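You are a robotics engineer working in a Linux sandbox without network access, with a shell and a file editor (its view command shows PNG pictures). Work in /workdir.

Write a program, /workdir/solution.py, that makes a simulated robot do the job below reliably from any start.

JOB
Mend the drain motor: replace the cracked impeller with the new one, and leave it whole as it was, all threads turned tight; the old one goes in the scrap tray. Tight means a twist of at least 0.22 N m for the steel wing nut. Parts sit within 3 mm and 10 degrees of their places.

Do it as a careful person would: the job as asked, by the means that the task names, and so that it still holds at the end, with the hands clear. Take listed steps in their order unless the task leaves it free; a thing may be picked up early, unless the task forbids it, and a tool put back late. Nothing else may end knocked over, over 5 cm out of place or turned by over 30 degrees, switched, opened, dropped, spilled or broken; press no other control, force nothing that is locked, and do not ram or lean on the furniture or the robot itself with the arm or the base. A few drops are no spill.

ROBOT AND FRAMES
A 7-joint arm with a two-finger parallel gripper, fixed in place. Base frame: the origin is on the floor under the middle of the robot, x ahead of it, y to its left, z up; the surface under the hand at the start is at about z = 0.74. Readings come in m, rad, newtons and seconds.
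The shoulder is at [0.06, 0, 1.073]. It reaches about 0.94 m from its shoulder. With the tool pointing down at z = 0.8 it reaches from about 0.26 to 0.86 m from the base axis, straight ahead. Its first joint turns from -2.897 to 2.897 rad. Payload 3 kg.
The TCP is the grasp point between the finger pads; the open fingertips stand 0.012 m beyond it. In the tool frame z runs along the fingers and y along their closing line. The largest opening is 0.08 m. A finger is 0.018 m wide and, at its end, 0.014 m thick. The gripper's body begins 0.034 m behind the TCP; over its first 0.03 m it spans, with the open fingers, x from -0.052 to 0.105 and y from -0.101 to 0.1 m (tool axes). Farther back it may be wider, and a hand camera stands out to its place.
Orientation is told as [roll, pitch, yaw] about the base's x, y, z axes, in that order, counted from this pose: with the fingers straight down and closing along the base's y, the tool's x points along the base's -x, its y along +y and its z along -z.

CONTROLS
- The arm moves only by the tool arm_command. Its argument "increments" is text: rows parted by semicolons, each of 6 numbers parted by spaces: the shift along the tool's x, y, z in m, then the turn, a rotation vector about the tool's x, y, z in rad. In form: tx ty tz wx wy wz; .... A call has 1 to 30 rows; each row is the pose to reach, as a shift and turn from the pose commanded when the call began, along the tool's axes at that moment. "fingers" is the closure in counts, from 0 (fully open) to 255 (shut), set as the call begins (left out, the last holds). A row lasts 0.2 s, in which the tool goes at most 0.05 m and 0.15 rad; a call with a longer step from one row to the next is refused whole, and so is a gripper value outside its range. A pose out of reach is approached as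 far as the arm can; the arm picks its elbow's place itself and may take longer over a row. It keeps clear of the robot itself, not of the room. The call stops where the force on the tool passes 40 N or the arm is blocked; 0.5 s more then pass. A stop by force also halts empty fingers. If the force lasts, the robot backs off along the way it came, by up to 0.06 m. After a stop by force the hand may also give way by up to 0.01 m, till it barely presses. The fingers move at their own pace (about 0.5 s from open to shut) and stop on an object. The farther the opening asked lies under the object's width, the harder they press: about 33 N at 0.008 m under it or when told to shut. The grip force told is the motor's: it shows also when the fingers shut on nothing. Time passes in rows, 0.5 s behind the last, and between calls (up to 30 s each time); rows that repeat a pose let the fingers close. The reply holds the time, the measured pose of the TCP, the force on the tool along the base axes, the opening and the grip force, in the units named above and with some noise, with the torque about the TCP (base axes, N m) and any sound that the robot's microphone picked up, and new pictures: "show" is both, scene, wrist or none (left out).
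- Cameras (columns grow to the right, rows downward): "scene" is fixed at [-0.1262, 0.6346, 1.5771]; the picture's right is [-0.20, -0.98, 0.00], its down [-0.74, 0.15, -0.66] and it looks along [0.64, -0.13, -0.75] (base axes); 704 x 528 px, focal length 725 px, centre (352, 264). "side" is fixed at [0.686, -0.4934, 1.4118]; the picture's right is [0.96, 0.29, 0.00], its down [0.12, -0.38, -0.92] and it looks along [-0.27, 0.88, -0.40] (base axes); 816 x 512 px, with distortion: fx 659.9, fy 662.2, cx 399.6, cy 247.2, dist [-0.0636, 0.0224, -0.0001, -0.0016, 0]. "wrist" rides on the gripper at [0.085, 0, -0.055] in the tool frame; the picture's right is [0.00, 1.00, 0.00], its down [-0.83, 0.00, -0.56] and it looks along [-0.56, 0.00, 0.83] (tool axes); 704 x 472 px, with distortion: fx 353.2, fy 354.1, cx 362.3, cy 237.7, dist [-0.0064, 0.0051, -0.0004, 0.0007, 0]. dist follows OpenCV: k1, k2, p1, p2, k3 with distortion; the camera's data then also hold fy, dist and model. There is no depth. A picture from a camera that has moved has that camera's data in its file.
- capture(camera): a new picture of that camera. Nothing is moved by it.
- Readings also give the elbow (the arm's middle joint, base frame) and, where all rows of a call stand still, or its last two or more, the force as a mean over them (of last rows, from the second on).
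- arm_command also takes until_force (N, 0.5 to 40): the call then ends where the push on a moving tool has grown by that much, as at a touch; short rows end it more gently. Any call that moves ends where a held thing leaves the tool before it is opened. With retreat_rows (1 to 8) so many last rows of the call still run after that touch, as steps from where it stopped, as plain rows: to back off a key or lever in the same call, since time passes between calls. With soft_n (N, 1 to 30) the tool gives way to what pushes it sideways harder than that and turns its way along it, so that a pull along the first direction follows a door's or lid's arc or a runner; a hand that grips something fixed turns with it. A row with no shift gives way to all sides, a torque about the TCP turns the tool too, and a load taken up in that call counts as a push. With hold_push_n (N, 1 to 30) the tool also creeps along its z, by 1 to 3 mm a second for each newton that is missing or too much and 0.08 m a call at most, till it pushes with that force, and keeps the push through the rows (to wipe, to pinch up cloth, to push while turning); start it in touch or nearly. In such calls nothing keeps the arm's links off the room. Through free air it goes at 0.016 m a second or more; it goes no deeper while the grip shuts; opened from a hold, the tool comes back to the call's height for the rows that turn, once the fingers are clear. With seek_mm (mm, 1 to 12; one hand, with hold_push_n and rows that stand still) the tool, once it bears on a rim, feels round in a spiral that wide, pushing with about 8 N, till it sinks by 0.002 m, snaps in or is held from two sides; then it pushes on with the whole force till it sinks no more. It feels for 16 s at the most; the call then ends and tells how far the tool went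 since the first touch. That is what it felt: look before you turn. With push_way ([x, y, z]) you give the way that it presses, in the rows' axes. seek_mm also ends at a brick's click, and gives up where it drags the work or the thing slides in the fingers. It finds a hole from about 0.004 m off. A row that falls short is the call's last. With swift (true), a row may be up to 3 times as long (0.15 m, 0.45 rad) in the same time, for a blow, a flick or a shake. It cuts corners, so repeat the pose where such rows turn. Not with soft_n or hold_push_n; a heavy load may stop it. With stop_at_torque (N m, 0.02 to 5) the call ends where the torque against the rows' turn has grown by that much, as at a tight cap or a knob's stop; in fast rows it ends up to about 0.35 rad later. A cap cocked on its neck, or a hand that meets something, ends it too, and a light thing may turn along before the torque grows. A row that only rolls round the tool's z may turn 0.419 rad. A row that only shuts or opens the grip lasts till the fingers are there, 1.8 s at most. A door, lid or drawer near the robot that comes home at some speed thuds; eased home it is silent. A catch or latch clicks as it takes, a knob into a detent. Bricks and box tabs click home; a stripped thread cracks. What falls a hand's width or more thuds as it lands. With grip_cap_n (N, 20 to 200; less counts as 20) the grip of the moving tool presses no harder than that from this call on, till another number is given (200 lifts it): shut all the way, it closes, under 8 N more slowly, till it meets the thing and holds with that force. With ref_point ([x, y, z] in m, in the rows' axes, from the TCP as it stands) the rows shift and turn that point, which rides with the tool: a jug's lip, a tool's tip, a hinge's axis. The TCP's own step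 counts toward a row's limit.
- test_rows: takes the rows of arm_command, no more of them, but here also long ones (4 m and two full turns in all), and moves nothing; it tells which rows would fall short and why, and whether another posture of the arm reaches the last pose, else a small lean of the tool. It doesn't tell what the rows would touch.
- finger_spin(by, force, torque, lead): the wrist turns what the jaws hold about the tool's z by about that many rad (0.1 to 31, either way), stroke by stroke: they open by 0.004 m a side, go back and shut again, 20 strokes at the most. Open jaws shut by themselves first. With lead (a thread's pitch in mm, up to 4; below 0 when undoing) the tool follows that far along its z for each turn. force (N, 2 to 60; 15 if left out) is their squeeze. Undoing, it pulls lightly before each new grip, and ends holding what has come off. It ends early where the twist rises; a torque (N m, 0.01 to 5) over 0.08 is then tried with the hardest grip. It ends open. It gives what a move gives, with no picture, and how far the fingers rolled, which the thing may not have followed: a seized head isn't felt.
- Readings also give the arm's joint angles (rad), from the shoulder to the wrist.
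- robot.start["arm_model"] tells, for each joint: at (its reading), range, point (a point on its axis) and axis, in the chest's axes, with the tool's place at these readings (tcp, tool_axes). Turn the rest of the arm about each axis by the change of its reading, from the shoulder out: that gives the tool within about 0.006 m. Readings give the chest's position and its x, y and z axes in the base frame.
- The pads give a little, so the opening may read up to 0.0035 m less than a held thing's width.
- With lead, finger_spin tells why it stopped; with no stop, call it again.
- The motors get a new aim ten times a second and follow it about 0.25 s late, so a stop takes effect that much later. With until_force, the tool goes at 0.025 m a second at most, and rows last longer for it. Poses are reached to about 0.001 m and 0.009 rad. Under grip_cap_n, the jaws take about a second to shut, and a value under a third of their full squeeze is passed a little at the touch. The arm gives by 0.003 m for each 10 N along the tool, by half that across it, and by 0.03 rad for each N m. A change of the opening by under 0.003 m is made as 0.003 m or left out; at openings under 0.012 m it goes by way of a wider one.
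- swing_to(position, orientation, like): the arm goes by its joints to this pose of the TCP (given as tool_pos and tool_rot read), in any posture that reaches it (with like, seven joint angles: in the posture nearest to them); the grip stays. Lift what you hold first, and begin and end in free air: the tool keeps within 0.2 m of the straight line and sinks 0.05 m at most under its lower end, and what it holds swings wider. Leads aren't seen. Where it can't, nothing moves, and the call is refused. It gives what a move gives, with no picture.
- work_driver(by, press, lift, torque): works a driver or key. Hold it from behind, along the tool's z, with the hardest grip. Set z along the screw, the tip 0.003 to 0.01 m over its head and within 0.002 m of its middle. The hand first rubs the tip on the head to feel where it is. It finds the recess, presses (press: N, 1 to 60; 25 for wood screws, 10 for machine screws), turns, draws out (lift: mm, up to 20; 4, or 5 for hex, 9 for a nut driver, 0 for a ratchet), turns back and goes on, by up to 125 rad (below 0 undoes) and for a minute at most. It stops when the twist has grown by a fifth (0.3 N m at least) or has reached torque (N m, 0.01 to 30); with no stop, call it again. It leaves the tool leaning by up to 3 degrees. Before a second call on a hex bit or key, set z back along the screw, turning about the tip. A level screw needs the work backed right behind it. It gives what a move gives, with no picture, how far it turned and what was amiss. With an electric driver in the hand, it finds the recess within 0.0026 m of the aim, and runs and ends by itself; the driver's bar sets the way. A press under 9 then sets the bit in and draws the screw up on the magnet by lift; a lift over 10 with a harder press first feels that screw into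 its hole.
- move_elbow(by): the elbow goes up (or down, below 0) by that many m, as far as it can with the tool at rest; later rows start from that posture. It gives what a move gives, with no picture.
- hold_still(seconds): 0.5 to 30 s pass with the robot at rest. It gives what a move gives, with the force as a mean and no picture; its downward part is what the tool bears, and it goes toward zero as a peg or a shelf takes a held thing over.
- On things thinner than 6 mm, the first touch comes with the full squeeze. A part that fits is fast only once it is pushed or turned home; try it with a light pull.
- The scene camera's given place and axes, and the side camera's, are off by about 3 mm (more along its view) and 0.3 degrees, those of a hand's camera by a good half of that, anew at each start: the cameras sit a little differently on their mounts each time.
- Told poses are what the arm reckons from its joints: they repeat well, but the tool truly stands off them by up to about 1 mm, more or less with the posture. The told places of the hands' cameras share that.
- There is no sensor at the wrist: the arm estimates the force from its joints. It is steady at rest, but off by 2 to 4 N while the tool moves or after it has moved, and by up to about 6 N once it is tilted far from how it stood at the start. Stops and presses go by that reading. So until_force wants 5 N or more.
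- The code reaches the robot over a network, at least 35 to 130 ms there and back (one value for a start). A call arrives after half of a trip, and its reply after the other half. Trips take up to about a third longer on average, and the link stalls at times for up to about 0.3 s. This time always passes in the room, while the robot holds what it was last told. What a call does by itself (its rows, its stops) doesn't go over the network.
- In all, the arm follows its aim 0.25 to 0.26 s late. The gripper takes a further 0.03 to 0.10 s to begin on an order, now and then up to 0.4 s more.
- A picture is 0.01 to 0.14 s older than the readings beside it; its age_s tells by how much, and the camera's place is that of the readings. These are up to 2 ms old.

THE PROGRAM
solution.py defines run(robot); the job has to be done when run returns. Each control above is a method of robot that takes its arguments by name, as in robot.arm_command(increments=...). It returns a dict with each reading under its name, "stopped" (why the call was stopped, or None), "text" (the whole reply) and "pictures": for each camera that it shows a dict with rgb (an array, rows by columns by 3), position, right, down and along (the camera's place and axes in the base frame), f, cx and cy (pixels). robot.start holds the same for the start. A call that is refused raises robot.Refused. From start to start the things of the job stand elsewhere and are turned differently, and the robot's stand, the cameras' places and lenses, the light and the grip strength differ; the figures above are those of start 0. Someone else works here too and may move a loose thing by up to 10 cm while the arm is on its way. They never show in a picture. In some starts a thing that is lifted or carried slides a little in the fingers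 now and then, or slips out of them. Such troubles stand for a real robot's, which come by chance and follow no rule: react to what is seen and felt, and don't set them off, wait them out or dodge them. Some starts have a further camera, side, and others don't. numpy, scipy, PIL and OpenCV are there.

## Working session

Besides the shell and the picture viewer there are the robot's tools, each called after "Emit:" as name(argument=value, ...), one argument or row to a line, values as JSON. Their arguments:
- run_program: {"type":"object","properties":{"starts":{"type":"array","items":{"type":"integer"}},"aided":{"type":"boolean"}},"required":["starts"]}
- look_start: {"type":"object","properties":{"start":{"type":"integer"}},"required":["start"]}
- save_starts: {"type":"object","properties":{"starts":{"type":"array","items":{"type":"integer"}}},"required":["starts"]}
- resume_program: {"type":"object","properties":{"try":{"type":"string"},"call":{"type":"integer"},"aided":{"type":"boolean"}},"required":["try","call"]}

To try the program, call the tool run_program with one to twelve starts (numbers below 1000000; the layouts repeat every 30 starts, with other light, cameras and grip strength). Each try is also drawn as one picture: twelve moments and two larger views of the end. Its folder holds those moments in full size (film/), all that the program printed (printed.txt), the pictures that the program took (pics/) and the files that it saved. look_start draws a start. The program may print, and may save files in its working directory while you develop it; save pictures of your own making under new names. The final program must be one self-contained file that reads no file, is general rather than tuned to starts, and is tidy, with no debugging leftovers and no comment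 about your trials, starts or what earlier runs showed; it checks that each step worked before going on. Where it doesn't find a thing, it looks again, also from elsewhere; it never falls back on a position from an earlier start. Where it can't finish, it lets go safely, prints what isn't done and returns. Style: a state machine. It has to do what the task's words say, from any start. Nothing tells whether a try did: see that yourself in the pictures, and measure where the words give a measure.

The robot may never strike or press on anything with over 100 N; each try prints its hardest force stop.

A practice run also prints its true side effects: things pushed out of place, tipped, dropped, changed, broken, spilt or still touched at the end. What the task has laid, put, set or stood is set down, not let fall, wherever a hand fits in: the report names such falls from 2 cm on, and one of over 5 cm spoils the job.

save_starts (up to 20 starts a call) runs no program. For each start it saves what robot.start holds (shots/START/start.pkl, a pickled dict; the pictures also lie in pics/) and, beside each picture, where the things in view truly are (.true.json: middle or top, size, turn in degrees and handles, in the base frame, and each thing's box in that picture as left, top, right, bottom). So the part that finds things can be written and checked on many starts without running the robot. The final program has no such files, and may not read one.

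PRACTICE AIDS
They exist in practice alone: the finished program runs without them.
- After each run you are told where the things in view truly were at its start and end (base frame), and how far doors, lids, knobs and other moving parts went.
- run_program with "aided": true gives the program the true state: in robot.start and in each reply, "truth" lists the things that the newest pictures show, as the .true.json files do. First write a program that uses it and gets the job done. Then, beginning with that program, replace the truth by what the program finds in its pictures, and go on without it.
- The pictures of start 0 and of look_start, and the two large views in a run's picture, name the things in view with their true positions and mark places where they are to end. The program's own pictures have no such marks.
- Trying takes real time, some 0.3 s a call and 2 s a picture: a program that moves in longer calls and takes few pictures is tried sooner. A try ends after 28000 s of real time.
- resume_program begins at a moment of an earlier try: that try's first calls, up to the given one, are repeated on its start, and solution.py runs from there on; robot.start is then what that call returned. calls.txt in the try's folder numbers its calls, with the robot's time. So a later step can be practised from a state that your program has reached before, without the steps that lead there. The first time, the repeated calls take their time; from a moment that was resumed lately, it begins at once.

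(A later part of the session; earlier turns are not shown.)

```bash
cd /workdir; cat src/e_arm.py; cat src/z_dev.py src/y_drop.py
```

```text
# --------------------------------------------------------------------- arm

class Trouble(Exception):
    """A step did not work out."""


class Arm:
    """Moves the hand by poses and keeps track of the pose that was last commanded."""

    TOOL_AXES = np.array([-1.0, 1.0, -1.0])
    ROW_SHIFT, ROW_TURN, ROW_ROLL, MOST_ROWS = 0.04, 0.13, 0.4, 30
    WRIST_UP, WRIST_ASIDE, REACH = 0.21, 0.088, (0.2, 0.705)
    ROLL_MARGIN = 0.45

    def __init__(self, robot):
        self.robot = robot
        model = robot.start["arm_model"]
        self.shoulder = np.add(robot.start["chest position"], model["point"][0])
        self.roll_middle = np.mean(model["range"][6])
        self.roll_room = np.ptp(model["range"][6]) / 2 - self.ROLL_MARGIN
        self.read(robot.start)
        self.aim = self.hand
        self.opening = self.width

    def read(self, reply):
        self.reply = reply
        self.hand = pose(reply["tool_pos"], rotvec=Rotation.from_euler("xyz", reply["tool_rot"]).as_rotvec())
        self.width = reply["width"]
        return reply

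    def azimuth(self, hand):
        return np.arctan2(*(hand[:3, 3] - self.shoulder)[1::-1])

    def easy_yaw(self, hand):
        """The yaw at which the wrist joint is in the middle of its range at this place."""
        return self.azimuth(hand) - self.roll_middle

    def roll_off(self, hand):
        return wrap(yaw_of(hand) - self.easy_yaw(hand))

    def wrist(self, hand):
        """The pose of the joint that bends the wrist, with y along its axis."""
        towards = np.arctan2(*apply(np.linalg.inv(hand), self.shoulder)[1::-1])
        return hand @ pose(yaw=towards) @ pose((self.WRIST_ASIDE, 0, self.WRIST_UP))

    def reaches(self, hand):
        reach = np.linalg.norm(self.wrist(hand)[:3, 3] - self.shoulder)
        return self.REACH[0] < reach < self.REACH[1] and abs(self.roll_off(hand)) < self.roll_room

    def line(self, start, end, shift=ROW_SHIFT, turn=ROW_TURN):
        """Poses along a straight move, turning the way that the wrist joint allows."""
        swing = wrap(self.azimuth(end) - self.azimuth(start)) + self.roll_off(end) - self.roll_off(start)
        lean = turn_of(np.linalg.inv(pose(yaw=swing) @ start) @ end)
        way = end[:3, 3] - start[:3, 3]
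        count = int(max(1, np.ceil(np.linalg.norm(way) / shift), np.ceil((abs(swing) + np.linalg.norm(lean)) / turn)))
        return [nudged(start, share * np.r_[way, swing * UP]) @ pose(rotvec=share * lean)
                for share in np.arange(1, count + 1) / count]

    @staticmethod
    def arc(start, axis, angle, rise, step=ROW_TURN):
        """Poses of a screw motion about the z of the pose axis."""
        count = int(max(1, np.ceil(abs(angle) / step)))
        return [axis @ pose(share * rise * UP, share * angle) @ np.linalg.inv(axis) @ start
                for share in np.arange(1, count + 1) / count]

    def rows(self, poses):
        """The poses as shifts and turns from the pose last commanded, in the tool's axes."""
        back, rows = np.linalg.inv(self.aim), []
        for target in poses[:self.MOST_ROWS]:
            step = back @ target
            turn = turn_of(step) * self.TOOL_AXES
            if rows and np.linalg.norm(turn - rows[-1][3:]) > np.pi:
                turn -= 2 * np.pi * unit(turn)
            rows.append(np.r_[step[:3, 3] * self.TOOL_AXES, turn])
        return rows

    @staticmethod
    def written(rows):
        return "; ".join(" ".join(f"{value:.6f}" for value in row) for row in rows)

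    def can_follow(self, *targets):
        """Asks the robot whether its joints allow straight moves by way of the targets."""
        poses = [hand for leg in zip((self.aim, *targets), targets) for hand in self.line(*leg, shift=0.1, turn=0.4)]
        return "would fall short" not in self.robot.test_rows(increments=self.written(self.rows(poses)))["text"]

    def follow(self, poses, opening=None, **options):
        """Runs through the poses; tells whether something stopped the move."""
        if opening is not None:
            self.opening = opening
            options["fingers"] = int(round(255 * (1 - opening / 0.08)))
        while poses:
            rows = list(takewhile(lambda row: np.linalg.norm(row[3:]) < 3.6, self.rows(poses)))
            stopped = self.read(self.robot.arm_command(increments=self.written(rows), **options))["stopped"]
            self.aim = self.hand if stopped or "hold_push_n" in options else poses[len(rows) - 1]
            if stopped:
                return True
            poses = poses[len(rows):]
        return False

    def move(self, *targets, opening=None, gently=False):
        """Moves through free air by way of the targets."""
        poses = []
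        for start, end in zip((self.aim, *targets), targets):
            poses += self.line(start, end, self.ROW_SHIFT / (2 if gently else 1)) + [end]
        stopped = self.follow(poses, opening)
        error = np.r_[self.hand[:3, 3] - self.aim[:3, 3], turn_of(self.hand @ np.linalg.inv(self.aim))]
        if stopped or np.linalg.norm(error[:3]) > 5 * MM or np.linalg.norm(error[3:]) > 0.05:
            self.aim = self.hand
            raise Trouble(f"the hand did not arrive ({self.reply['stopped']})")
        self.aim = nudged(self.aim, 0.4 * error)

    def feel(self, target, force=6):
        """Moves slowly towards the target; tells whether the hand touched something."""
        return self.follow(self.line(self.aim, target, shift=4 * MM), until_force=force)

    def seek(self, force):
        """Feels round for the way down."""
        way = self.aim[:3, :3].T @ -UP * self.TOOL_AXES
        self.follow([self.aim] * 5, hold_push_n=force, seek_mm=4, push_way=[float(value) for value in way])

    def grip(self, opening):
        self.follow([self.aim], opening)

    def twist(self):
        """The torque about the upright that the resting hand bears."""
        return np.mean([self.read(self.robot.hold_still(seconds=0.5))["wrist_torque"][2] for _ in range(4)])

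    def raise_elbow(self):
        """Brings the elbow back up where it has drifted to one side."""
        aside = np.cross(unit((self.hand[:3, 3] - self.shoulder) * LEVEL), self.reply["elbow"] - self.shoulder)[2]
        if abs(aside) > 0.12:
            self.read(self.robot.move_elbow(by=0.3))

    def picture(self):
        self.follow([self.aim], show="wrist")
        return self.reply["pictures"]["wrist"]


def log_state(job, state):
    open('log.txt', 'a').write(f"{job.arm.reply['time_s']:6.1f} s  {state.__name__} {job.part.name if job.part else ''} #{len(job.robot.calls)}\n")
def truth_of(job, part):
    key = {'left': 'steel', 'righ': 'steel', 'cove': 'impeller c'}.get(part.name[:4], part.name[:5])
    for n, k, r in job.robot.calls[::-1][:6]:
        T = [t for t in r.get('truth', []) if t['name'].startswith(key) and 'centre' in t] if isinstance(r, dict) else []
        if T:
            t = min(T, key=lambda t: np.linalg.norm(t['centre'] - part.middle(part.pose)))
            return 'truth', t['centre'], t['tilt']
_LOG = []
def log(*a):
    _LOG.append(' '.join(str(x) for x in a))
    open('log.txt', 'a').write('      ' + _LOG[-1] + '\n')
_print = print
def print(*a):
    open('log.txt', 'a').write(' '.join(str(x) for x in a) + '\n')
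    if 'tight' not in a[0]: _print(a[0][:90])
class _Rec:
    def __init__(s, robot):
        s._r = robot; s.start = robot.start; s.Refused = robot.Refused; s.calls = []
    def __getattr__(s, name):
        def f(**k):
            try: r = getattr(s._r, name)(**k)
            except s.Refused as e:
                s.calls.append((name, k, str(e))); raise
            c = dict(r); c['pictures'] = {n: dict(p, rgb=cv2.imencode('.png', np.asarray(p['rgb']))[1]) for n, p in (r.get('pictures') or {}).items()}
            s.calls.append((name, k, c))
            if r.get('stopped'): log('#%d stop:' % len(s.calls), r['stopped'][:110])
            for l in r['text'].split('\n'):
                if 'sound' in l or 'heard' in l: log('#%d' % len(s.calls), l[:200])
            if r.get('pictures'): log('#%d pic' % len(s.calls), [(t['name'][:9], t.get('centre'), t.get('yaw'), t.get('tilt')) for t in r.get('truth', []) if t['name'][:5] in ('steel', 'impel', 'crack', 'new i')] or '')
            return r
        return f
_run = run
def run(robot):
    import pickle, time
    np.set_printoptions(suppress=True, linewidth=200)
    rec = _Rec(robot); t = time.time()
    try: _run(rec)
    finally:
        pickle.dump(dict(start=robot.start, calls=rec.calls), open('calls.pkl', 'wb')); _print('real %.0f cpu %.0f' % (time.time() - t, time.process_time()))
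DROP_SEED, DROP_P, DROP_MAX = 1, {'left': 0.2, 'righ': 0.2, 'cove': 0.5, 'crac': 0.5, 'new ': 0.55}, 4
def _inject():
    S = dict(job=None, rng=None, left=None, n=0, on=False)
    init, follow, lift = Job.__init__, Arm.follow, Job.lift
    def init2(self, robot):
        init(self, robot); S['job'] = self
        S['rng'] = np.random.default_rng([DROP_SEED, int(np.asarray(robot.start['pictures']['scene']['rgb'], np.int64).sum())])
    def lift(self, lift=lift):
        S['left'] = None
        if S['n'] < DROP_MAX and self.grip.plain and S['rng'].random() < DROP_P[self.part.name[:4]]:
            S['left'] = S['rng'].uniform(0.01, 0.27); S['part'] = self.part
        return lift(self)
    def follow2(self, poses, opening=None, **o):
        job = S['job']
        if S['left'] is not None and job.held is not None and job.part is S['part'] and job.part.place in (Place.HAND, Place.STUD) and 'stop_at_torque' not in o and 'seek_mm' not in o:
            prev = self.aim
            for i, p in enumerate(poses):
                S['left'] -= np.linalg.norm((p - prev)[:3, 3]); prev = p
                if S['left'] < 0:
                    S['left'] = None; S['n'] += 1
                    if i and follow(self, poses[:i], opening, **o): return True
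                    log('INJECT drop', job.part.name, apply(np.linalg.inv(job.world.pump), job.held_pose[:3, 3]).round(3))
                    follow(self, [p] * 3, self.width + 4 * MM)
                    follow(self, [self.aim] * 4, 0.0)
                    self.reply['stopped'] = 'injected'
                    return True
        elif job is not None and job.held is None: S['left'] = None
        return follow(self, poses, opening, **o)
    Job.__init__, Job.lift, Arm.follow = init2, lift, follow2
_inject()
```

```bash
cd /workdir; cat src/f_plan.py
```

```text
# ------------------------------------------------------------------- parts

class Place(Enum):
    PUMP = "fast on the pump"
    STUD = "loose on its stud"
    BENCH = "on the bench"
    TRAY = "in the scrap tray"
    HAND = "in the hand"
    ASTRAY = "astray"
    LOST = "not found"


@dataclass
class Grip:
    """A way to hold a part: the hand's pose in the part's frame, and the part's width there."""

    hand: np.ndarray
    width: float
    awkward: float      # below 1 where the part can be fitted in this grip
    rights: bool = True     # whether the part is turned upright when it is set down

    @property
    def opening(self):
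        return self.width + 17 * MM

    @property
    def plain(self):
        return self.awkward < 1


def grips_at(point, yaws, width, awkward):
    return [Grip(pose(np.array(point) * MM, np.radians(yaw)), width * MM, awkward) for yaw in yaws]


@dataclass(eq=False)
class Part:
    """A loose thing: its model, how it is held, where it belongs and where it is."""

    name: str
    shape: Shape
    anchor: tuple               # a point (mm) and its colour, to look for
    period: float               # the turn after which it looks the same
    place: Place
    grips: list = ()
    sides: tuple = ()           # the sides it can fall on: tilt and azimuth in degrees
    seat: np.ndarray = None     # its pose in the pump's frame
    entry: float = 0.0          # how far over its seat it meets the stud or the shaft
    pose: np.ndarray = None     # where it is, or was taken from
    near: np.ndarray = None     # where it was when it got lost

    def lose(self, near):
        self.place, self.near = Place.LOST, near[:3, 3]

    def middle(self, placed):
        return apply(placed, self.shape.high[2] / 2 * UP)

    def rests(self, height):
        """The poses in which it can lie on a surface at this height."""
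        rests = all_round(pose(height * UP), self.period)
        for tilt, azimuth in np.radians(self.sides).reshape(-1, 2):
            tipped = pose(rotvec=(0, tilt, 0)) @ pose(yaw=-azimuth)
            rests += all_round(shifted(tipped, (height - lowest([(self.shape, tipped)])) * UP), step=0.2)
        return rests


def wing_nut(name, side):
    grips = grips_at((0, 0, 15), (90, -90), 13.5, 0) + grips_at((0, 0, 16), (0, 180), 38, 1.5)
    return Part(name, NUT, ((0, 0, 12), ANY), np.pi, Place.PUMP, grips, ((90, 0), (120, 0)),
                pose(np.array([0, side * STUD_SPACING, NUT_SEAT]) * MM), (STUD_TOP - NUT_SEAT) * MM)


def impeller(name, shape, tint, place):
    grips = grips_at((0, 0, 28.5), range(0, 360, 90), 14.8, 0)
    grips += grips_at((0, 0, 28.5), (yaw for yaw in range(0, 360, 6) if yaw % 90), 20, 1)
    grips += grips_at((0, 0, 7), range(0, 360, 90), 52, 2) + grips_at((0, 0, 1), range(45, 360, 90), 52, 2)
    return Part(name, shape, ((0, 0, 20), tint), np.pi / 2, place, grips, ((123, 45), (144, 0), (180, 0), (91, 0)),
                pose(SHAFT_FOOT * MM * UP), (SHAFT_TOP - SHAFT_FOOT) * MM)


def cover():
    grips = [grip for yaw in range(-180, 180, 15) for grip in grips_at((0, 0, 58), [yaw], 27, abs(yaw) / 240)]
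    grips += grips_at((-52, 0, 18), (0, 180), 22, 2)
    sides = [(180, 0), (127, 0), (90, 0)]
    for side in SIDES:
        grips += grips_at((0, side * STUD_SPACING, 19), (90, -90), 20, 2)
        sides += [(135, side * 140), (129, side * 32), (90, side * 28), (90, side * 130)]
    return Part("cover", COVER, ((0, 0, 45), GREY), 2 * np.pi, Place.PUMP, grips, tuple(sides),
                pose(PLATE_TOP * MM * UP), (STUD_TOP - PLATE_TOP) * MM)


# ---------------------------------------------------------------- planning

class Workplace:
    """What stands on the bench, and the ways for the hand among it."""

    MARGIN = 5 * MM
    HOVER = 0.09
    CEILING = BENCH + 0.41
    STANCES = [pose(rotvec=(0, np.radians(lean), 0)) for lean in (0, 5, -5, 10, -10, 15, -15, 22, -22, 30, -30, 40, 48)]
    PERCHES = (BASE_TOP, CRADLE_TOP, PLATE_TOP, SHAFT_TOP, NUT_SEAT, STUD_TOP)

    def __init__(self, arm):
        self.arm = arm
        self.pump = None
        self.leaflets = []
        self.survey = []
        self.failed_hands = []
        self.false_sightings = []
        self.nuts = [wing_nut("left wing nut", 1), wing_nut("right wing nut", -1)]
        self.cover = cover()
        self.old = impeller("cracked impeller", OLD_IMPELLER, ANY, Place.PUMP)
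        self.new = impeller("new impeller", NEW_IMPELLER, GREY, Place.LOST)
        self.tray = Part("scrap tray", TRAY, ((45, 0, 20), RED), np.pi, Place.LOST)
        self.parts = [*self.nuts, self.cover, self.old, self.tray, self.new]

    def others(self, part=None):
        return [other for other in self.parts if other is not part and other.place not in (Place.HAND, Place.LOST)]

    def things(self, without=None):
        """All that stands about, as (shape, pose)."""
        return [(STAND, self.pump), *self.leaflets, *((part.shape, part.pose) for part in self.others(without))]

    def is_over_pump(self, placed):
        return apart(placed, self.pump) < 0.1 and placed[2, 3] > BENCH + 0.06

    def is_in_tray(self, part):
        return self.tray.place == Place.BENCH and np.all(
            np.abs(apply(np.linalg.inv(self.tray.pose), part.middle(part.pose))) < TRAY.high)

    def is_vacant(self, part, placed):
        """Tells whether the part may be at this pose, as no other thing is."""
        middle = part.middle(placed)
        return STAND.distance(self.pump, middle[None])[0] > -4 * MM and all(
            np.linalg.norm(other.middle(other.pose) - middle) > 0.015
            for other in self.others(part) if other is not self.tray and part is not self.tray)

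    def is_borne(self, part, placed):
        """Tells whether the part rests on the bench or on another thing at this pose."""
        itself = [(part.shape, placed)]
        height = lowest(itself) - BENCH
        return height > -5 * MM and (height < 6 * MM or gap(itself, self.things(part)) < 5 * MM)

    def find(self, view, part, rests, centre, radius):
        found = search(view, part.shape, part.anchor, rests, centre, radius, self.things(part))
        return [pair for pair in found if self.is_vacant(part, pair[1])]

    def guesses(self, part, views, centre, radius):
        """Lists of the poses that a lost part may have, the quickest to check first."""
        if part.pose is not None:
            yield [part.pose] if part.seat is None else [part.pose, self.pump @ part.seat]
        yield [placed for view in views for _, placed in self.find(view, part, part.rests(BENCH), centre, radius)[:3]]
        if part.grips and np.linalg.norm((centre - self.pump[:3, 3]) * LEVEL) < radius:
            for height in self.PERCHES:
                rests = part.rests(BENCH + height * MM)
                yield [placed for view in views for _, placed in self.find(view, part, rests, self.pump[:3, 3], 0.08)[:2]]

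    def locate(self, part, views, centre, radius):
        """The likeliest pose of a part that may lie anyhow, and how well two of the views bear it out."""
        best, things = (0.0, None), self.things(part)
        for guesses in self.guesses(part, views, centre, radius):
            for placed in guesses:
                for slack in (6 * MM, 2 * MM):
                    placed = refine(views, part.shape, placed, ANY_WAY, slack, things)[0]
                match = np.mean(sorted(view.match(part.shape, placed, things) for view in views)[-2:])
                log('  cand', round(float(match), 2), part.middle(placed).round(3), np.degrees(tilt_of(placed)).round(), self.is_borne(part, placed))
                match -= 0.05 * sum(apart(placed, other) < 0.01 for other in self.false_sightings)
                if match > best[0] and self.is_vacant(part, placed) and self.is_borne(part, placed):
                    best = (match, placed)
            if best[0] > SURE_MATCH + (0 if part in self.nuts else 0.08):
                break
        return best

    def settle(self, part, placed):
        """Takes a measured pose for a part and works out which place that is."""
        upright = tilt_of(placed) < 0.15
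        bottom = lowest([(part.shape, placed)])
        part.pose, part.place = placed, Place.ASTRAY
        if part is self.tray or (bottom < BENCH + 5 * MM and not self.is_in_tray(part)):
            part.pose = shifted(placed, (BENCH - bottom) * UP)
            if upright or part is self.tray:
                part.pose, part.place = pose(placed[:3, 3] * LEVEL + BENCH * UP, yaw_of(placed)), Place.BENCH
        elif part is self.old and self.is_in_tray(part):
            part.place = Place.TRAY
        elif upright and apart(placed, self.pump @ part.seat) < 3 * MM:
            off = np.linalg.inv(self.pump @ part.seat) @ placed
            if part in self.nuts and off[2, 3] < part.entry + 3 * MM:
                part.pose, part.place = self.pump @ part.seat @ pose(max(0, off[2, 3]) * UP, yaw_of(off)), Place.STUD
            elif abs(off[2, 3]) < 3 * MM and abs(wrap(yaw_of(off), part.period)) < 0.1:
                part.pose, part.place = self.pump @ part.seat, Place.PUMP

    def movers(self, hand, opening, load=None):
        """The fingers, the hand, the wrist and the load, which is a shape and its pose in the hand."""
        return [*fingers_at(hand, opening), (HAND, hand), (WRIST, self.arm.wrist(hand)),
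                *([(load[0], hand @ load[1])] if load else [])]

    def room(self, hand, opening, part):
        """The least gap while the open hand comes down on the part along its own z."""
        obstacles = self.things(part)
        movers = self.movers(hand, opening)
        if not all(self.arm.reaches(hand @ pose(back * UP)) for back in (0, self.HOVER)):
            return 0.0
        if lowest(movers[:2]) < BENCH + 1.9 * MM or lowest(movers[2:]) < BENCH + self.MARGIN:
            return 0.0
        least = gap(movers[2:], obstacles)
        if least <= 0 or gap(movers[:2], obstacles) < 1.5 * MM:
            return 0.0
        for back in np.linspace(0, self.HOVER, 5)[1:]:
            least = min(least, gap(self.movers(hand @ pose(back * UP), opening), obstacles))
        return least

    def is_attainable(self, hand):
        """Tells whether the arm's joints allow this pose, if the hand is tilted in it."""
        return tilt_of(hand) < 0.1 or self.arm.can_follow(shifted(hand, self.HOVER * UP), hand, hand @ pose(self.HOVER * UP))

    def effort(self, hand):
        """What speaks against a hand pose: a long roll of the wrist, or a failure there."""
        failures = sum(np.abs(hand - other)[:3, :3].max() < 0.2 and apart(hand, other) < 0.02 for other in self.failed_hands)
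        return 0.05 * abs(self.arm.roll_off(hand) - self.arm.roll_off(self.arm.aim)) + 0.7 * failures

    def grip_options(self, part):
        """(cost, grip) for the ways to take the part as it lies."""
        grips, back = list(part.grips), np.linalg.inv(part.pose)
        if part.place in (Place.PUMP, Place.STUD):
            return [(grip.awkward + self.effort(part.pose @ grip.hand), grip) for grip in grips if grip.plain]
        for turn in all_round(np.eye(4), step=0.27):
            corners = apply(turn.T @ part.pose, part.shape.corners)
            low, high = corners.min(axis=0), corners.max(axis=0)
            grips.append(Grip(back @ turn @ pose((low + high) / 2), (high - low)[1], 9, rights=False))
        options = []
        for grip in grips:
            jaws = part.pose @ grip.hand
            if abs(jaws[2, 1]) > 0.35 or grip.opening > 0.08:
                continue
            steepest = jaws @ pose(rotvec=(0, np.arctan2(jaws[2, 0], jaws[2, 2]), 0))
            rights = grip.rights and part is not self.old
            for stance in self.STANCES:
                hand = steepest @ stance
                held = np.linalg.inv(back @ hand)
                tipped = min(tilt_of(other @ held) for other in self.STANCES if other[0, 2] > -0.4) if rights else 0
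                sunk = max(0, BENCH + 2 * MM - lowest(fingers_at(hand, grip.opening)))
                for rise in np.arange(sunk, 11 * MM, 4 * MM):
                    plain = part.place == Place.BENCH and rise == 0 and tilt_of(stance) == 0
                    awkward = grip.awkward if plain else max(1, grip.awkward) + tilt_of(stance) + 30 * rise + 3 * tipped
                    options.append((awkward + self.effort(hand),
                                    Grip(back @ shifted(hand, rise * UP), grip.width, awkward, rights)))
        return options

    def grip_for(self, part):
        """The best way to take the part."""
        best, itself = (np.inf, None), [(part.shape, part.pose)]
        for cost, grip in sorted(self.grip_options(part), key=lambda option: option[0]):
            if cost >= best[0]:
                break
            hand = part.pose @ grip.hand
            room = self.room(hand, grip.opening, part)
            cost += 200 * max(0, 0.012 - room)
            if room > 3 * MM and cost < best[0] and all(
                    gap(self.movers(hand @ pose(back * UP), opening), itself) > 0
                    for back, opening in ((0, grip.width + 4 * MM), (0, grip.opening), (0.02, grip.opening))
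            ) and self.is_attainable(hand):
                best = (cost, grip)
        if best[1] is None:
            raise Trouble(f"the hand has no room at the {part.name}")
        hand = part.pose @ best[1].hand
        log('grip', part.name, 'room', round(self.room(hand, best[1].opening, part) / MM, 1), 'awk', round(best[1].awkward, 2), 'w', round(best[1].width / MM), np.degrees([wrap(yaw_of(hand) - yaw_of(self.pump)), -np.arcsin(hand[2, 0])]).round())
        return best[1]

    def roomy(self, hands, opening, part):
        return (hand for hand in sorted(hands, key=self.effort) if self.room(hand, opening, part) > self.MARGIN)

    def seating_for(self, part, held, opening):
        """A hand pose that brings the held part to its seat."""
        seat = self.pump @ part.seat
        yaws = np.arange(0, 2 * np.pi, part.period)
        if part in self.nuts:
            yaws = [self.arm.easy_yaw(seat) + np.pi / 2 + yaw_of(held) - yaw_of(seat)]
        for hand in self.roomy([seat @ pose(yaw=yaw) @ np.linalg.inv(held) for yaw in yaws], opening, part):
            return hand
        raise Trouble(f"the hand has no room to fit the {part.name}")

    def placings(self, part, held, grip, spots):
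        """Hand poses that set the held part down on one of the spots, those first that leave it the right way up."""
        top = UP if grip.rights else part.pose[2, :3]
        for stance in sorted(self.STANCES, key=lambda stance: np.arccos(np.clip((stance @ held)[2, :3] @ top, -1, 1))
                             + 0.5 * tilt_of(stance)):
            bottom = min(lowest([(part.shape, stance @ held)]), lowest(fingers_at(stance, grip.opening)) - 2 * MM)
            centred = shifted(stance, -part.middle(stance @ held) * LEVEL - bottom * UP)
            for spot in spots:
                yield from self.roomy([shifted(hand, spot) for hand in all_round(centred, step=0.27)], grip.opening, part)

    def scrapping_for(self, held, grip):
        """A hand pose that sets the held cracked impeller down in the tray."""
        spots = apply(self.tray.pose, np.array([(0, 0, TRAY_FLOOR), (15, 0, TRAY_FLOOR), (-15, 0, TRAY_FLOOR)]) * MM)
        for hand in filter(self.is_attainable, self.placings(self.old, held, grip, spots)):
            return hand
        raise Trouble("the hand has no room at the scrap tray")

    def claims(self, part):
        """The room that the hand will need at the other things on the bench."""
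        movers = []
        for other in self.others(part):
            with suppress(Trouble):
                if other is self.tray and self.old.place != Place.TRAY:
                    grip = self.old.grips[0]
                    movers += self.movers(self.scrapping_for(np.linalg.inv(grip.hand), grip), grip.opening)
                elif other.grips and other.place == Place.BENCH:
                    grip = self.grip_for(other)
                    movers += self.movers(other.pose @ grip.hand, grip.opening)
        return movers

    def is_bare(self, points):
        blockers = [(PUMP, self.pump), *self.leaflets]
        return np.any([view.tinted(points, BROWN) & view.shows(points, blockers) for view in self.survey], axis=0)

    def free_spots(self, part):
        """Bare places on the bench that the part fits on, the handiest first."""
        spots = grid(self.pump[:3, 3], 0.3, 15 * MM) + BENCH * UP
        size = np.linalg.norm(part.shape.corners[:, :2], axis=1).max()
        room = np.min([shape.distance(where, spots + 5 * MM * UP, 0.2) for shape, where in self.things(part)], axis=0)
        spots, room = spots[room > size + 0.02], room[room > size + 0.02]
        cost = np.abs(np.linalg.norm(spots - self.pump[:3, 3], axis=1) - 0.17)
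        if tilt_of(part.pose) > 0.3:
            cost += 5 * np.maximum(0, 0.12 - room)
        cost += 2 * np.maximum(0, np.linalg.norm((spots - self.arm.shoulder) * LEVEL, axis=1) - 0.68)
        for other in self.others(part):
            wanted = 0.19 if self.cover in (part, other) else 0.13 if other is self.tray else 0.08
            if not self.is_over_pump(other.pose):
                cost += 5 * np.maximum(0, wanted - np.linalg.norm((spots - other.pose[:3, 3]) * LEVEL, axis=1))
        for hand in self.failed_hands:
            cost += np.linalg.norm(spots - hand[:3, 3], axis=1) < size + 0.03
        patch = grid((0, 0), max(size + 0.015, 0.05), 8 * MM)
        return (spot for spot in spots[np.argsort(cost)] if np.mean(self.is_bare(spot + patch)) > 0.95)

    def parking_for(self, part, held, grip):
        """A hand pose that stands the held part on the bench, where it is easy to take again and in nobody's way."""
        spots, claims = list(islice(self.free_spots(part), 60)), self.claims(part)
        handy = [other for other in part.grips if other.awkward < 0.2]
        for wanted in (3 * self.MARGIN, self.MARGIN):
            for hand in islice(self.placings(part, held, grip, spots), 400):
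                stood = self.stood(part, hand @ held, BENCH)
                if gap([(part.shape, stood)], claims) > wanted - self.MARGIN and any(
                        self.room(stood @ other.hand, other.opening, part) > wanted for other in handy
                ) and self.is_attainable(hand):
                    return hand
        raise Trouble(f"there is no free place for the {part.name}")

    @staticmethod
    def stood(part, placed, floor):
        """The pose that a part takes when it is let go and comes to stand."""
        return pose(part.middle(placed) * LEVEL + floor * UP, yaw_of(placed))

    def clearance(self, hand, opening, load):
        movers = self.movers(hand, opening, load)
        return min(gap(movers, self.things()), lowest(movers) - BENCH)

    def route(self, target, opening, load=None):
        """Waypoints to the target: straight if it is near, or else up, across at the lowest clear height, and down."""
        start = self.arm.aim
        ends = [self.clearance(hand, opening, load) for hand in (start, target)]
        wanted = min([3 * self.MARGIN, *(0.7 * room for room in ends if room > 0)])
        ways = [[start, target]] if np.linalg.norm(target[:3, 3] - start[:3, 3]) < 0.07 else []
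        for height in np.arange(max(start[2, 3], target[2, 3]), self.CEILING + 0.03, 0.02):
            ways.append([*(shifted(hand, (height - hand[2, 3]) * UP) for hand in (start, target)), target])
        for way in ways:
            hands = [hand for leg in zip(way, way[1:]) for hand in self.arm.line(*leg, shift=0.015, turn=0.15)]
            if all(self.clearance(hand, opening, load) > wanted for hand in hands):
                return [point for point, before in zip(way, (start, *way)) if not np.allclose(point, before)] or [target]
        raise Trouble("there is no clear way for the hand")
```

```bash
cd /workdir; cat src/g_job.py
```

```text
# ----------------------------------------------------------- state machine

class Job:
    """The state machine. Each state is a method that returns the next state."""

    CLOSE = 0.035           # the height over a grip for the last look
    EMPTY = 1.2 * MM        # an opening below this holds nothing
    HOLD_NOISE = np.array([1.8 * MM, 1.8 * MM, 1.8 * MM, 0.12, 0.12, 0.12])
    PITCH = 1.0 * MM
    MOST_HALF_TURNS = 20
    TIGHT = 0.45            # N m: twice what is asked, as the torque is only estimated
    MOST_STEPS, MOST_SETBACKS = 500, 40

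    def __init__(self, robot):
        self.robot = robot
        self.arm = Arm(robot)
        self.world = Workplace(self.arm)
        self.mount = np.eye(4)
        self.part = self.goal = None        # the part at work and the place it is to go to
        self.grip = self.held = None        # how it is taken, and its pose in the hand while it is held
        self.planned = None                 # the hand pose that the present step is making for

    def run(self):
        state, setbacks = self.find_pump, 0
        for _ in range(self.MOST_STEPS):
            log_state(self, state)
            try:
                state = state()
            except (Trouble, self.robot.Refused) as trouble:
                print(f"Trouble: {trouble}.")
                state = self.recover
            if state is None:
                return
            setbacks += state in (self.recover, self.search)
            if setbacks > self.MOST_SETBACKS:
                break
        self.give_up()

    # ------------------------------------------------------------- looking

    def look(self):
        picture = self.arm.picture()
        blockers = fingers_at(self.arm.hand, self.arm.width, FINGER_SHADOW)
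        if self.held is not None:
            blockers.append((self.part.shape, self.arm.hand @ self.held))
        return View(picture, self.mount, blockers)

    def fixed_views(self):
        for name in self.robot.start["pictures"]:
            if name != "wrist":
                yield View(self.robot.capture(camera=name)["pictures"][name])

    def spot_pump(self, views):
        found = [pair for view in views for pair in search(
            view, PUMP, ((-60, 0, 106), YELLOW), all_round(pose(BENCH * UP)), self.arm.shoulder, 0.9)[:1]]
        match, placed = max(found, key=itemgetter(0), default=(0, None))
        return placed if match > GOOD_MATCH else None

    def look_round(self, centre):
        """Views of a place from three sides."""
        arm, world, views = self.arm, self.world, []
        for turn in np.array([1.9, 0.0, -1.9]) * np.copysign(1, arm.roll_off(arm.aim)):
            for height, nearer in product((0.23, 0.32), (0.0, 0.06, 0.12)):
                over = pose(centre * LEVEL + (BENCH + height) * UP + nearer * unit((arm.shoulder - centre) * LEVEL))
                hand = over @ pose(yaw=arm.easy_yaw(over) + turn) @ pose((-0.03, 0, 0))
                if arm.reaches(hand) and world.clearance(hand, 0.08, self.load) > 0.025:
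                    self.travel(hand, 0.08 if self.held is None else None)
                    views.append(self.look())
                    break
        return views

    def sight(self, part, view):
        """Brings the part's pose up to date; tells whether it is about where it was thought to be."""
        world, before = self.world, part.pose
        rests = all_round(shifted(before, -before[:3, 3] * LEVEL), part.period if tilt_of(before) < 0.01 else 2 * np.pi)
        found = best_fits(view, part.shape, [before], ON_A_LEVEL, 2 * MM, world.things(part))
        found += world.find(view, part, rests, before[:3, 3], 0.012)[:1]
        if part.place == Place.BENCH and all(match < SURE_MATCH for match, _ in found):
            found += world.find(view, part, rests, before[:3, 3], 0.15)[:1]
        match, placed = max(found, key=itemgetter(0))
        log('sight', part.name, [round(float(m), 2) for m, _ in found], found and ((placed - before)[:2, 3] / MM).round(1), found and np.degrees(turn_of(placed @ np.linalg.inv(before))[2]).round(1))
        if part.place in (Place.PUMP, Place.STUD):
            if match > GOOD_MATCH and apart(placed, before) < 3.5 * MM:
                part.pose = shifted(placed, (before - placed)[:3, 3])
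                return turn_between(placed, before) < 0.2
        elif match > GOOD_MATCH:
            unmoved = apart(placed, before) < 5 * MM and turn_between(placed, before) < 0.2
            if unmoved or match > SURE_MATCH:
                part.pose = placed
                return unmoved
        world.false_sightings.append(before)
        part.lose(before)
        return False

    def check_hold(self):
        """Makes sure that the part is in the fingers and measures whether it has slid in them."""
        arm, part = self.arm, self.part
        picture = arm.picture()
        if arm.width < self.EMPTY:
            raise Trouble(f"the {part.name} is not in the fingers")
        view = View(picture, self.mount, fingers_at(np.eye(4), arm.width, FINGER_SHADOW), arm.hand)
        guesses = [shifted(self.held, -slide * MM * arm.hand[2, :3]) for slide in (0, 2, 4, 6, 9, 12, 16)]
        match, held = best_fits(view, part.shape, guesses, IN_THE_FINGERS, 2 * MM)[0]
        change = np.r_[(held - self.held)[:3, 3], turn_of(held @ np.linalg.inv(self.held))]
        log('hold', part.name, round(float(match), 2), (change[:3] / MM).round(1), change[3:].round(2), arm.width, 'SLID' if np.any(np.abs(change) > self.HOLD_NOISE) else '')
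        if match > 0.5:
            self.held = nudged(self.held, change * (np.abs(change) > self.HOLD_NOISE))
        if match <= 0.5 or tilt_of(self.held) > 0.1 or abs(arm.width - self.grip.width) > 3 * MM:
            self.grip = replace(self.grip, awkward=1)

    # ------------------------------------------------------------ handling

    @property
    def load(self):
        return None if self.held is None else (self.part.shape, self.held)

    @property
    def held_pose(self):
        return self.arm.hand @ self.held

    def travel(self, target, opening=None):
        way = self.world.route(target, max(self.arm.width, opening or 0), self.load)
        self.arm.move(*way, opening=opening, gently=self.held is not None)

    def shut(self, grip):
        self.arm.grip(0.0)
        if self.arm.width < self.EMPTY or (grip.plain and abs(self.arm.width - grip.width) > 4 * MM):
            raise Trouble(f"the fingers missed the {self.part.name}")
        self.grip, self.held = grip, np.linalg.inv(grip.hand)

    def pull_clear(self):
        """Raises the held part off what it stands on or sticks in; tells whether it came free."""
        arm, world, part = self.arm, self.world, self.part
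        start, bottom = arm.aim, lowest([(part.shape, self.held_pose)])
        if world.is_over_pump(self.held_pose):
            way = [shifted(start, max(0, (world.pump @ part.seat)[2, 3] + part.entry + 8 * MM - bottom) * UP)]
        else:
            rise = max(0, BENCH + 0.035 - bottom)
            way = [shifted(start, min(rise, 0.01) * UP), start @ pose(rise / start[2, 2] * UP)]
        free = not any(arm.feel(hand, 14) for hand in way) or arm.width < self.EMPTY
        if free:
            part.place = Place.HAND
        return free

    def set_down(self, hand, floor):
        """Lowers the held part till it stands on a floor, and lets go of it."""
        arm, part = self.arm, self.part

        def height():
            return lowest(self.world.movers(arm.hand, arm.width, self.load)) - floor

        arm.move(shifted(hand, (arm.aim - hand)[2, 3] * UP))
        touched = arm.feel(shifted(hand, -0.015 * UP))
        log('down', touched, round(height() / MM, 1), np.degrees(tilt_of(self.held_pose)).round())
        if arm.width < self.EMPTY or height() > 6 * MM:
            self.check_hold()
        if not touched or height() > (6 * MM if self.grip.plain else 18 * MM):
            raise Trouble(f"the {part.name} did not come to stand")
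        self.world.settle(part, self.world.stood(part, self.held_pose, floor) if self.grip.rights else self.held_pose)
        self.let_go()

    def let_go(self):
        self.arm.grip(max(self.grip.opening, self.arm.width + 10 * MM))
        self.held = None
        self.arm.move(self.arm.aim @ pose(self.world.HOVER * UP))

    def regrip(self, roll):
        """Lets go of the nut, lifts the fingers over its wings, rolls back and takes it again."""
        arm, nut = self.arm, self.part
        above = shifted(arm.aim, 0.022 * UP)
        back = arm.arc(above, above, roll, 0.0, arm.ROW_ROLL)
        self.held = None
        if arm.follow([arm.aim, arm.aim, above, *back], self.grip.opening):
            raise Trouble(f"the fingers caught on the {nut.name}")
        arm.raise_elbow()
        grip = min(nut.grips, key=lambda grip: abs(wrap(yaw_of(nut.pose @ grip.hand) - yaw_of(arm.aim))))
        arm.move(nut.pose @ grip.hand)
        self.shut(grip)

    def turn_nut(self, angle, **options):
        """Turns the held nut about its stud, clockwise below 0; tells whether the turn was stopped."""
        arm, nut = self.arm, self.part
        seat, before = self.world.pump @ nut.seat, arm.roll_off(arm.aim)
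        rise = max(self.PITCH * angle / (2 * np.pi), (seat - nut.pose)[2, 3])
        stopped = arm.follow(arm.arc(arm.aim, seat, angle, rise, arm.ROW_TURN if options else arm.ROW_ROLL), **options)
        turned = arm.roll_off(arm.aim) - before
        nut.pose = nut.pose @ pose(rise * turned / angle * UP, turned)
        log('turn', round(turned, 2), stopped, arm.reply['wrist_torque'][2], arm.reply['force'], arm.width, round((nut.pose - seat)[2, 3] / MM, 1))
        return stopped

    def wind_back(self):
        """Regrips the nut if the wrist has no room left to turn it on; gives the room."""
        if self.arm.roll_off(self.arm.aim) < 0.1 - np.pi / 2:
            self.regrip(np.pi)
        return self.arm.roll_off(self.arm.aim) + np.pi / 2

    def comes_off(self):
        """Pulls lightly at the held nut."""
        arm = self.arm
        height = arm.hand[2, 3]
        arm.follow([shifted(arm.aim, 3 * MM * UP)] * 2)
        log('pull', round((arm.hand[2, 3] - height) / MM, 1))
        return arm.hand[2, 3] - height > 1.5 * MM

    # -------------------------------------------------------------- states

    def find_pump(self):
        """Finds the pump in the pictures at hand or from other sides, and checks it from above."""
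        arm, world = self.arm, self.world
        pictures = self.robot.start["pictures"].values()
        arm.move(shifted(arm.aim, (world.CEILING - arm.aim[2, 3]) * UP))
        guess = self.spot_pump(View(picture) for picture in pictures)
        for azimuth in (0.8, 0.0, -0.8, 0.4, 1.2, 1.8, None):
            if guess is not None:
                arm.move(guess @ pose((-0.17, 0, world.CEILING - BENCH)), opening=0.08)
                world.survey = [self.look()]
                world.pump = self.spot_pump(world.survey)
                if world.pump is not None and apart(world.pump, guess) < 0.05:
                    return self.calibrate
            if azimuth is not None:
                arm.move(pose(arm.shoulder * LEVEL + world.CEILING * UP, azimuth) @ pose((0.42, 0, 0)))
                guess = self.spot_pump([self.look(), *self.fixed_views()])
        raise Trouble("the pump is nowhere to be seen")

    def calibrate(self):
        """Fits the pump's pose and the hand camera's mount to views from three sides."""
        arm, world = self.arm, self.world
        for turn, height in ((-2.0, 0.30), (0.0, 0.22), (2.0, 0.22)):
            arm.move(pose(world.pump[:3, 3] + height * UP, arm.easy_yaw(world.pump) + turn))
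            world.survey.append(self.look())
        world.pump, self.mount = refine(world.survey, PUMP, world.pump, ON_A_LEVEL, 8 * MM, mount=np.eye(4))
        log('pump', world.pump[:2, 3].round(4), np.degrees(yaw_of(world.pump)).round(2), (self.mount[:3, 3] / MM).round(1))
        if min(view.match(PUMP, world.pump) for view in world.survey) < GOOD_MATCH:
            raise Trouble("the views of the pump do not agree")
        for part in (*world.nuts, world.cover, world.old):
            part.pose = world.pump @ part.seat
        return self.map_bench

    def map_bench(self):
        """Finds the leaflets, the scrap tray and the new impeller in the views of the pump."""
        world = self.world
        world.leaflets = find_leaflets(world.survey, world.pump)
        log('leaflets', [((np.linalg.inv(world.pump) @ w)[:2, 3].round(3), np.degrees(yaw_of(w) - yaw_of(world.pump)).round()) for _, w in world.leaflets])
        for part in (world.tray, world.new):
            rests = all_round(pose(BENCH * UP), part.period)
            found = [pair for view in world.survey for pair in world.find(view, part, rests, world.pump[:3, 3], 0.47)]
            match, placed = max(found, key=itemgetter(0), default=(0, None))
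            log('map', part.name, round(float(match), 2))
            if match > GOOD_MATCH:
                world.settle(part, placed)
        return self.choose

    def steps_left(self):
        """The parts that have yet to be moved, each with its next place."""
        world = self.world
        take_off = [(part, Place.BENCH) for part in (*world.nuts, world.cover)]
        swap = [(world.old, Place.TRAY), (world.new, Place.PUMP)]
        put_on = [(part, Place.PUMP) for part in (world.cover, *world.nuts)]
        steps = swap + put_on if world.new.place == Place.PUMP else take_off + swap
        return [(part, place) for part, place in steps if part.place != place]

    def choose(self):
        """Decides what is to be done next."""
        self.planned = None
        if any(part.place == Place.LOST for part in self.world.parts):
            return self.search
        if self.held is None:
            self.part, self.goal = next(iter(self.steps_left()), (None, None))
            return self.approach if self.part else self.inspect
        if self.goal == Place.TRAY:
            return self.scrap
        return self.fit if self.goal == Place.PUMP and self.grip.plain else self.park

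    def search(self):
        """Looks for a lost part where it was last, and then all round the pump."""
        world = self.world
        part = next(part for part in world.parts if part.place == Place.LOST)
        centres = [] if part.near is None else [part.near]
        centres += list(apply(world.pump, [(0, -0.2, 0), (-0.15, 0, 0), (0, 0.2, 0), (0.08, 0, 0), (-0.05, -0.38, 0)]))
        best = (GOOD_MATCH, None)
        for centre in centres:
            best = max(best, world.locate(part, self.look_round(centre), centre, 0.22), key=itemgetter(0))
            log('search', part.name, round(float(best[0]), 2))
            if best[0] > SURE_MATCH:
                break
        if best[1] is None:
            raise Trouble(f"the {part.name} is nowhere to be seen")
        world.settle(part, best[1])
        log('found', part.name, part.place.name, part.middle(part.pose).round(4), np.degrees(tilt_of(part.pose)).round(), truth_of(self, part))
        return self.choose

    def approach(self):
        """Brings the open hand over the part, and makes sure twice that it is still there."""
        world, part = self.world, self.part
        for height in (world.HOVER, self.CLOSE):
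            self.grip = world.grip_for(part)
            self.planned = part.pose @ self.grip.hand
            self.travel(self.planned @ pose(height * UP), self.grip.opening)
            self.arm.raise_elbow()
            if not self.sight(part, self.look()):
                return self.choose
        return self.grasp

    def grasp(self):
        arm, part = self.arm, self.part
        hand = part.pose @ self.grip.hand
        arm.move(hand @ pose(self.CLOSE * UP))
        if not arm.feel(hand, 8):
            arm.move(hand)
        elif np.linalg.norm((arm.hand - hand)[:3, 3]) > 3 * MM:
            raise Trouble(f"the fingers touched something at the {part.name}")
        self.shut(self.grip)
        if part in self.world.nuts and part.place in (Place.PUMP, Place.STUD):
            part.place = Place.STUD
            return self.engage if self.goal == Place.PUMP else self.unscrew
        part.place = Place.HAND
        return self.lift

    def unscrew(self):
        """Turns the nut off by half turns, and pulls at it after each."""
        arm, nut = self.arm, self.part
        for _ in range(self.MOST_HALF_TURNS):
            if self.turn_nut(max(0.2, np.pi / 2 - arm.roll_off(arm.aim))):
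                raise Trouble(f"the {nut.name} does not turn")
            if self.comes_off():
                return self.lift
            self.regrip(-np.pi)
        raise Trouble(f"the {nut.name} does not come off")

    def lift(self):
        if not self.pull_clear():
            raise Trouble(f"the {self.part.name} does not come free")
        self.check_hold()
        return self.choose

    def park(self):
        """Stands the held part on a free piece of the bench, righting it if it was taken lying."""
        self.planned = self.world.parking_for(self.part, self.held, self.grip)
        self.travel(shifted(self.planned, self.CLOSE * UP))
        self.check_hold()
        self.set_down(self.planned, BENCH)
        return self.confirm

    def scrap(self):
        """Sets the cracked impeller down in the tray, making sure twice that the tray is still there."""
        world = self.world
        for height in (world.HOVER, self.CLOSE + 0.01):
            self.planned = world.scrapping_for(self.held, self.grip)
            self.travel(shifted(self.planned, height * UP))
            self.check_hold()
            if not self.sight(world.tray, self.look()):
                return self.choose
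        self.set_down(world.scrapping_for(self.held, self.grip), BENCH + TRAY_FLOOR * MM)
        return self.confirm

    def fit(self):
        """Puts the held part on its shaft or studs, feeling for the way if it does not slide on."""
        arm, world, part = self.arm, self.world, self.part
        seat, is_nut = world.pump @ part.seat, part in world.nuts

        def is_on():
            log('fit', round((self.held_pose - seat)[2, 3] / MM, 1), ((self.held_pose - seat)[:2, 3] / MM).round(1))
            return (self.held_pose - seat)[2, 3] < (part.entry - 2.5 * MM if is_nut else 5.5 * MM)

        self.planned = world.seating_for(part, self.held, self.grip.opening)
        self.travel(shifted(self.planned, (part.entry + 0.015) * UP))
        arm.raise_elbow()
        self.check_hold()
        if not self.grip.plain:
            return self.park
        hand = world.seating_for(part, self.held, self.grip.opening)
        arm.move(shifted(hand, (part.entry + 0.005) * UP))
        arm.feel(shifted(hand, -4 * MM * UP))
        if arm.width < self.EMPTY or not is_on():
            self.check_hold()
        if not is_on():
            arm.seek(8 if is_nut else 10)
        if not is_on():
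            arm.feel(shifted(arm.aim, ((hand - arm.aim)[2, 3] - 4 * MM) * UP), 10)
        if not is_on():
            raise Trouble(f"the {part.name} does not go on")
        if is_nut:
            part.pose, part.place = pose(apply(seat, THREAD * MM * UP), yaw_of(self.held_pose)), Place.STUD
            return self.engage
        part.pose, part.place = seat, Place.PUMP
        self.let_go()
        return self.confirm

    def engage(self):
        """Starts the nut on its thread with a light push, and tries it with a pull."""
        arm = self.arm
        for _ in range(3):
            room = self.wind_back()
            arm.follow([shifted(arm.aim, -1.5 * MM * UP)])
            self.turn_nut(-room, stop_at_torque=0.4)
            turned = shifted(arm.aim, 1.5 * MM * UP)
            arm.follow([turned])
            loose = self.comes_off()
            arm.follow([turned])
            if not loose:
                return self.run_down
        raise Trouble(f"the {self.part.name} does not take its thread")

    def run_down(self):
        """Spins the nut down its stud till it meets the cover."""
        for _ in range(self.MOST_HALF_TURNS):
            if self.turn_nut(-self.wind_back(), stop_at_torque=0.4):
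                return self.tighten
        raise Trouble(f"the {self.part.name} does not meet the cover")

    def tighten(self):
        """Turns the nut on in small steps. Its twist is the torque that goes when the fingers open."""
        arm, nut = self.arm, self.part
        for step in range(20):
            self.turn_nut(-min(0.15, self.wind_back()))
            loaded = arm.twist()
            log('twist', round(loaded, 2))
            if step > 1 and loaded < self.TIGHT / 2 and arm.width < self.grip.width:
                break
            if loaded > self.TIGHT + 0.15:
                arm.grip(self.grip.opening)
                twist = loaded - arm.twist()
                log('true twist', round(twist, 2))
                if twist > self.TIGHT:
                    print(f"The {nut.name} is tight, with {twist:.2f} N m.")
                    nut.pose[2, 3], nut.place = (self.world.pump @ nut.seat)[2, 3], Place.PUMP
                    self.let_go()
                    return self.confirm
                self.shut(self.grip)
        return self.run_down

    def confirm(self):
        """Looks whether the part is where it was put."""
        world, part, view = self.world, self.part, self.look()
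        self.sight(part, view)
        if part.place == Place.TRAY:
            self.sight(world.tray, view)
            if not world.is_in_tray(part):
                part.lose(part.pose)
        return self.choose

    def inspect(self):
        """Draws the hand back and looks whether all is still as it should be."""
        world = self.world
        self.part = world.old
        over = pose(world.tray.pose[:3, 3] + 0.32 * UP)
        self.travel(over @ pose(yaw=self.arm.easy_yaw(over)) @ pose((-0.05, 0, 0)), 0.08)
        self.confirm()
        if self.steps_left() or world.tray.place == Place.LOST:
            return self.choose
        print("The drain motor is mended.")
        return None

    def recover(self):
        """Backs off after a trouble. A part that is held is put down and taken afresh."""
        arm, world, part = self.arm, self.world, self.part
        if world.cover.pose is None:
            return self.find_pump
        if self.planned is not None:
            world.failed_hands.append(self.planned)
        if self.held is not None:
            if arm.width > self.EMPTY and self.pull_clear():
                self.grip = replace(self.grip, awkward=1)
                return self.park
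            part.lose(self.held_pose)
            self.held = None
        elif part is not None and part.place not in (Place.PUMP, Place.TRAY, Place.LOST):
            part.lose(part.pose)
        if self.grip is not None and arm.width < self.grip.opening - 3 * MM:
            arm.grip(self.grip.opening)
        if arm.aim[2, 3] < BENCH + 0.2:
            arm.feel(arm.aim @ pose(0.05 * UP), 15)
        return self.choose

    def give_up(self):
        """Puts down what is held, draws the hand back and tells what is not done."""
        arm, world = self.arm, self.world
        troubles = (Trouble, self.robot.Refused)
        with suppress(*troubles):
            if self.held is not None and self.pull_clear():
                self.park()
        with suppress(*troubles):
            if self.held is not None:
                arm.feel(shifted(arm.aim, (BENCH - arm.aim[2, 3]) * UP))
                self.part.place = Place.ASTRAY
                self.let_go()
        with suppress(*troubles):
            arm.feel(shifted(arm.aim, max(0, BENCH + 0.3 - arm.aim[2, 3]) * UP), 15)
        print("The drain motor is not mended.")
        for part, place in self.steps_left():
            print(f"Not done: the {part.name} is {part.place.value}, not {place.value}.")
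        if world.new.place != Place.PUMP:
            print("Not done: the cover and the wing nuts are not put back over a new impeller.")


def run(robot):
    Job(robot).run()
```

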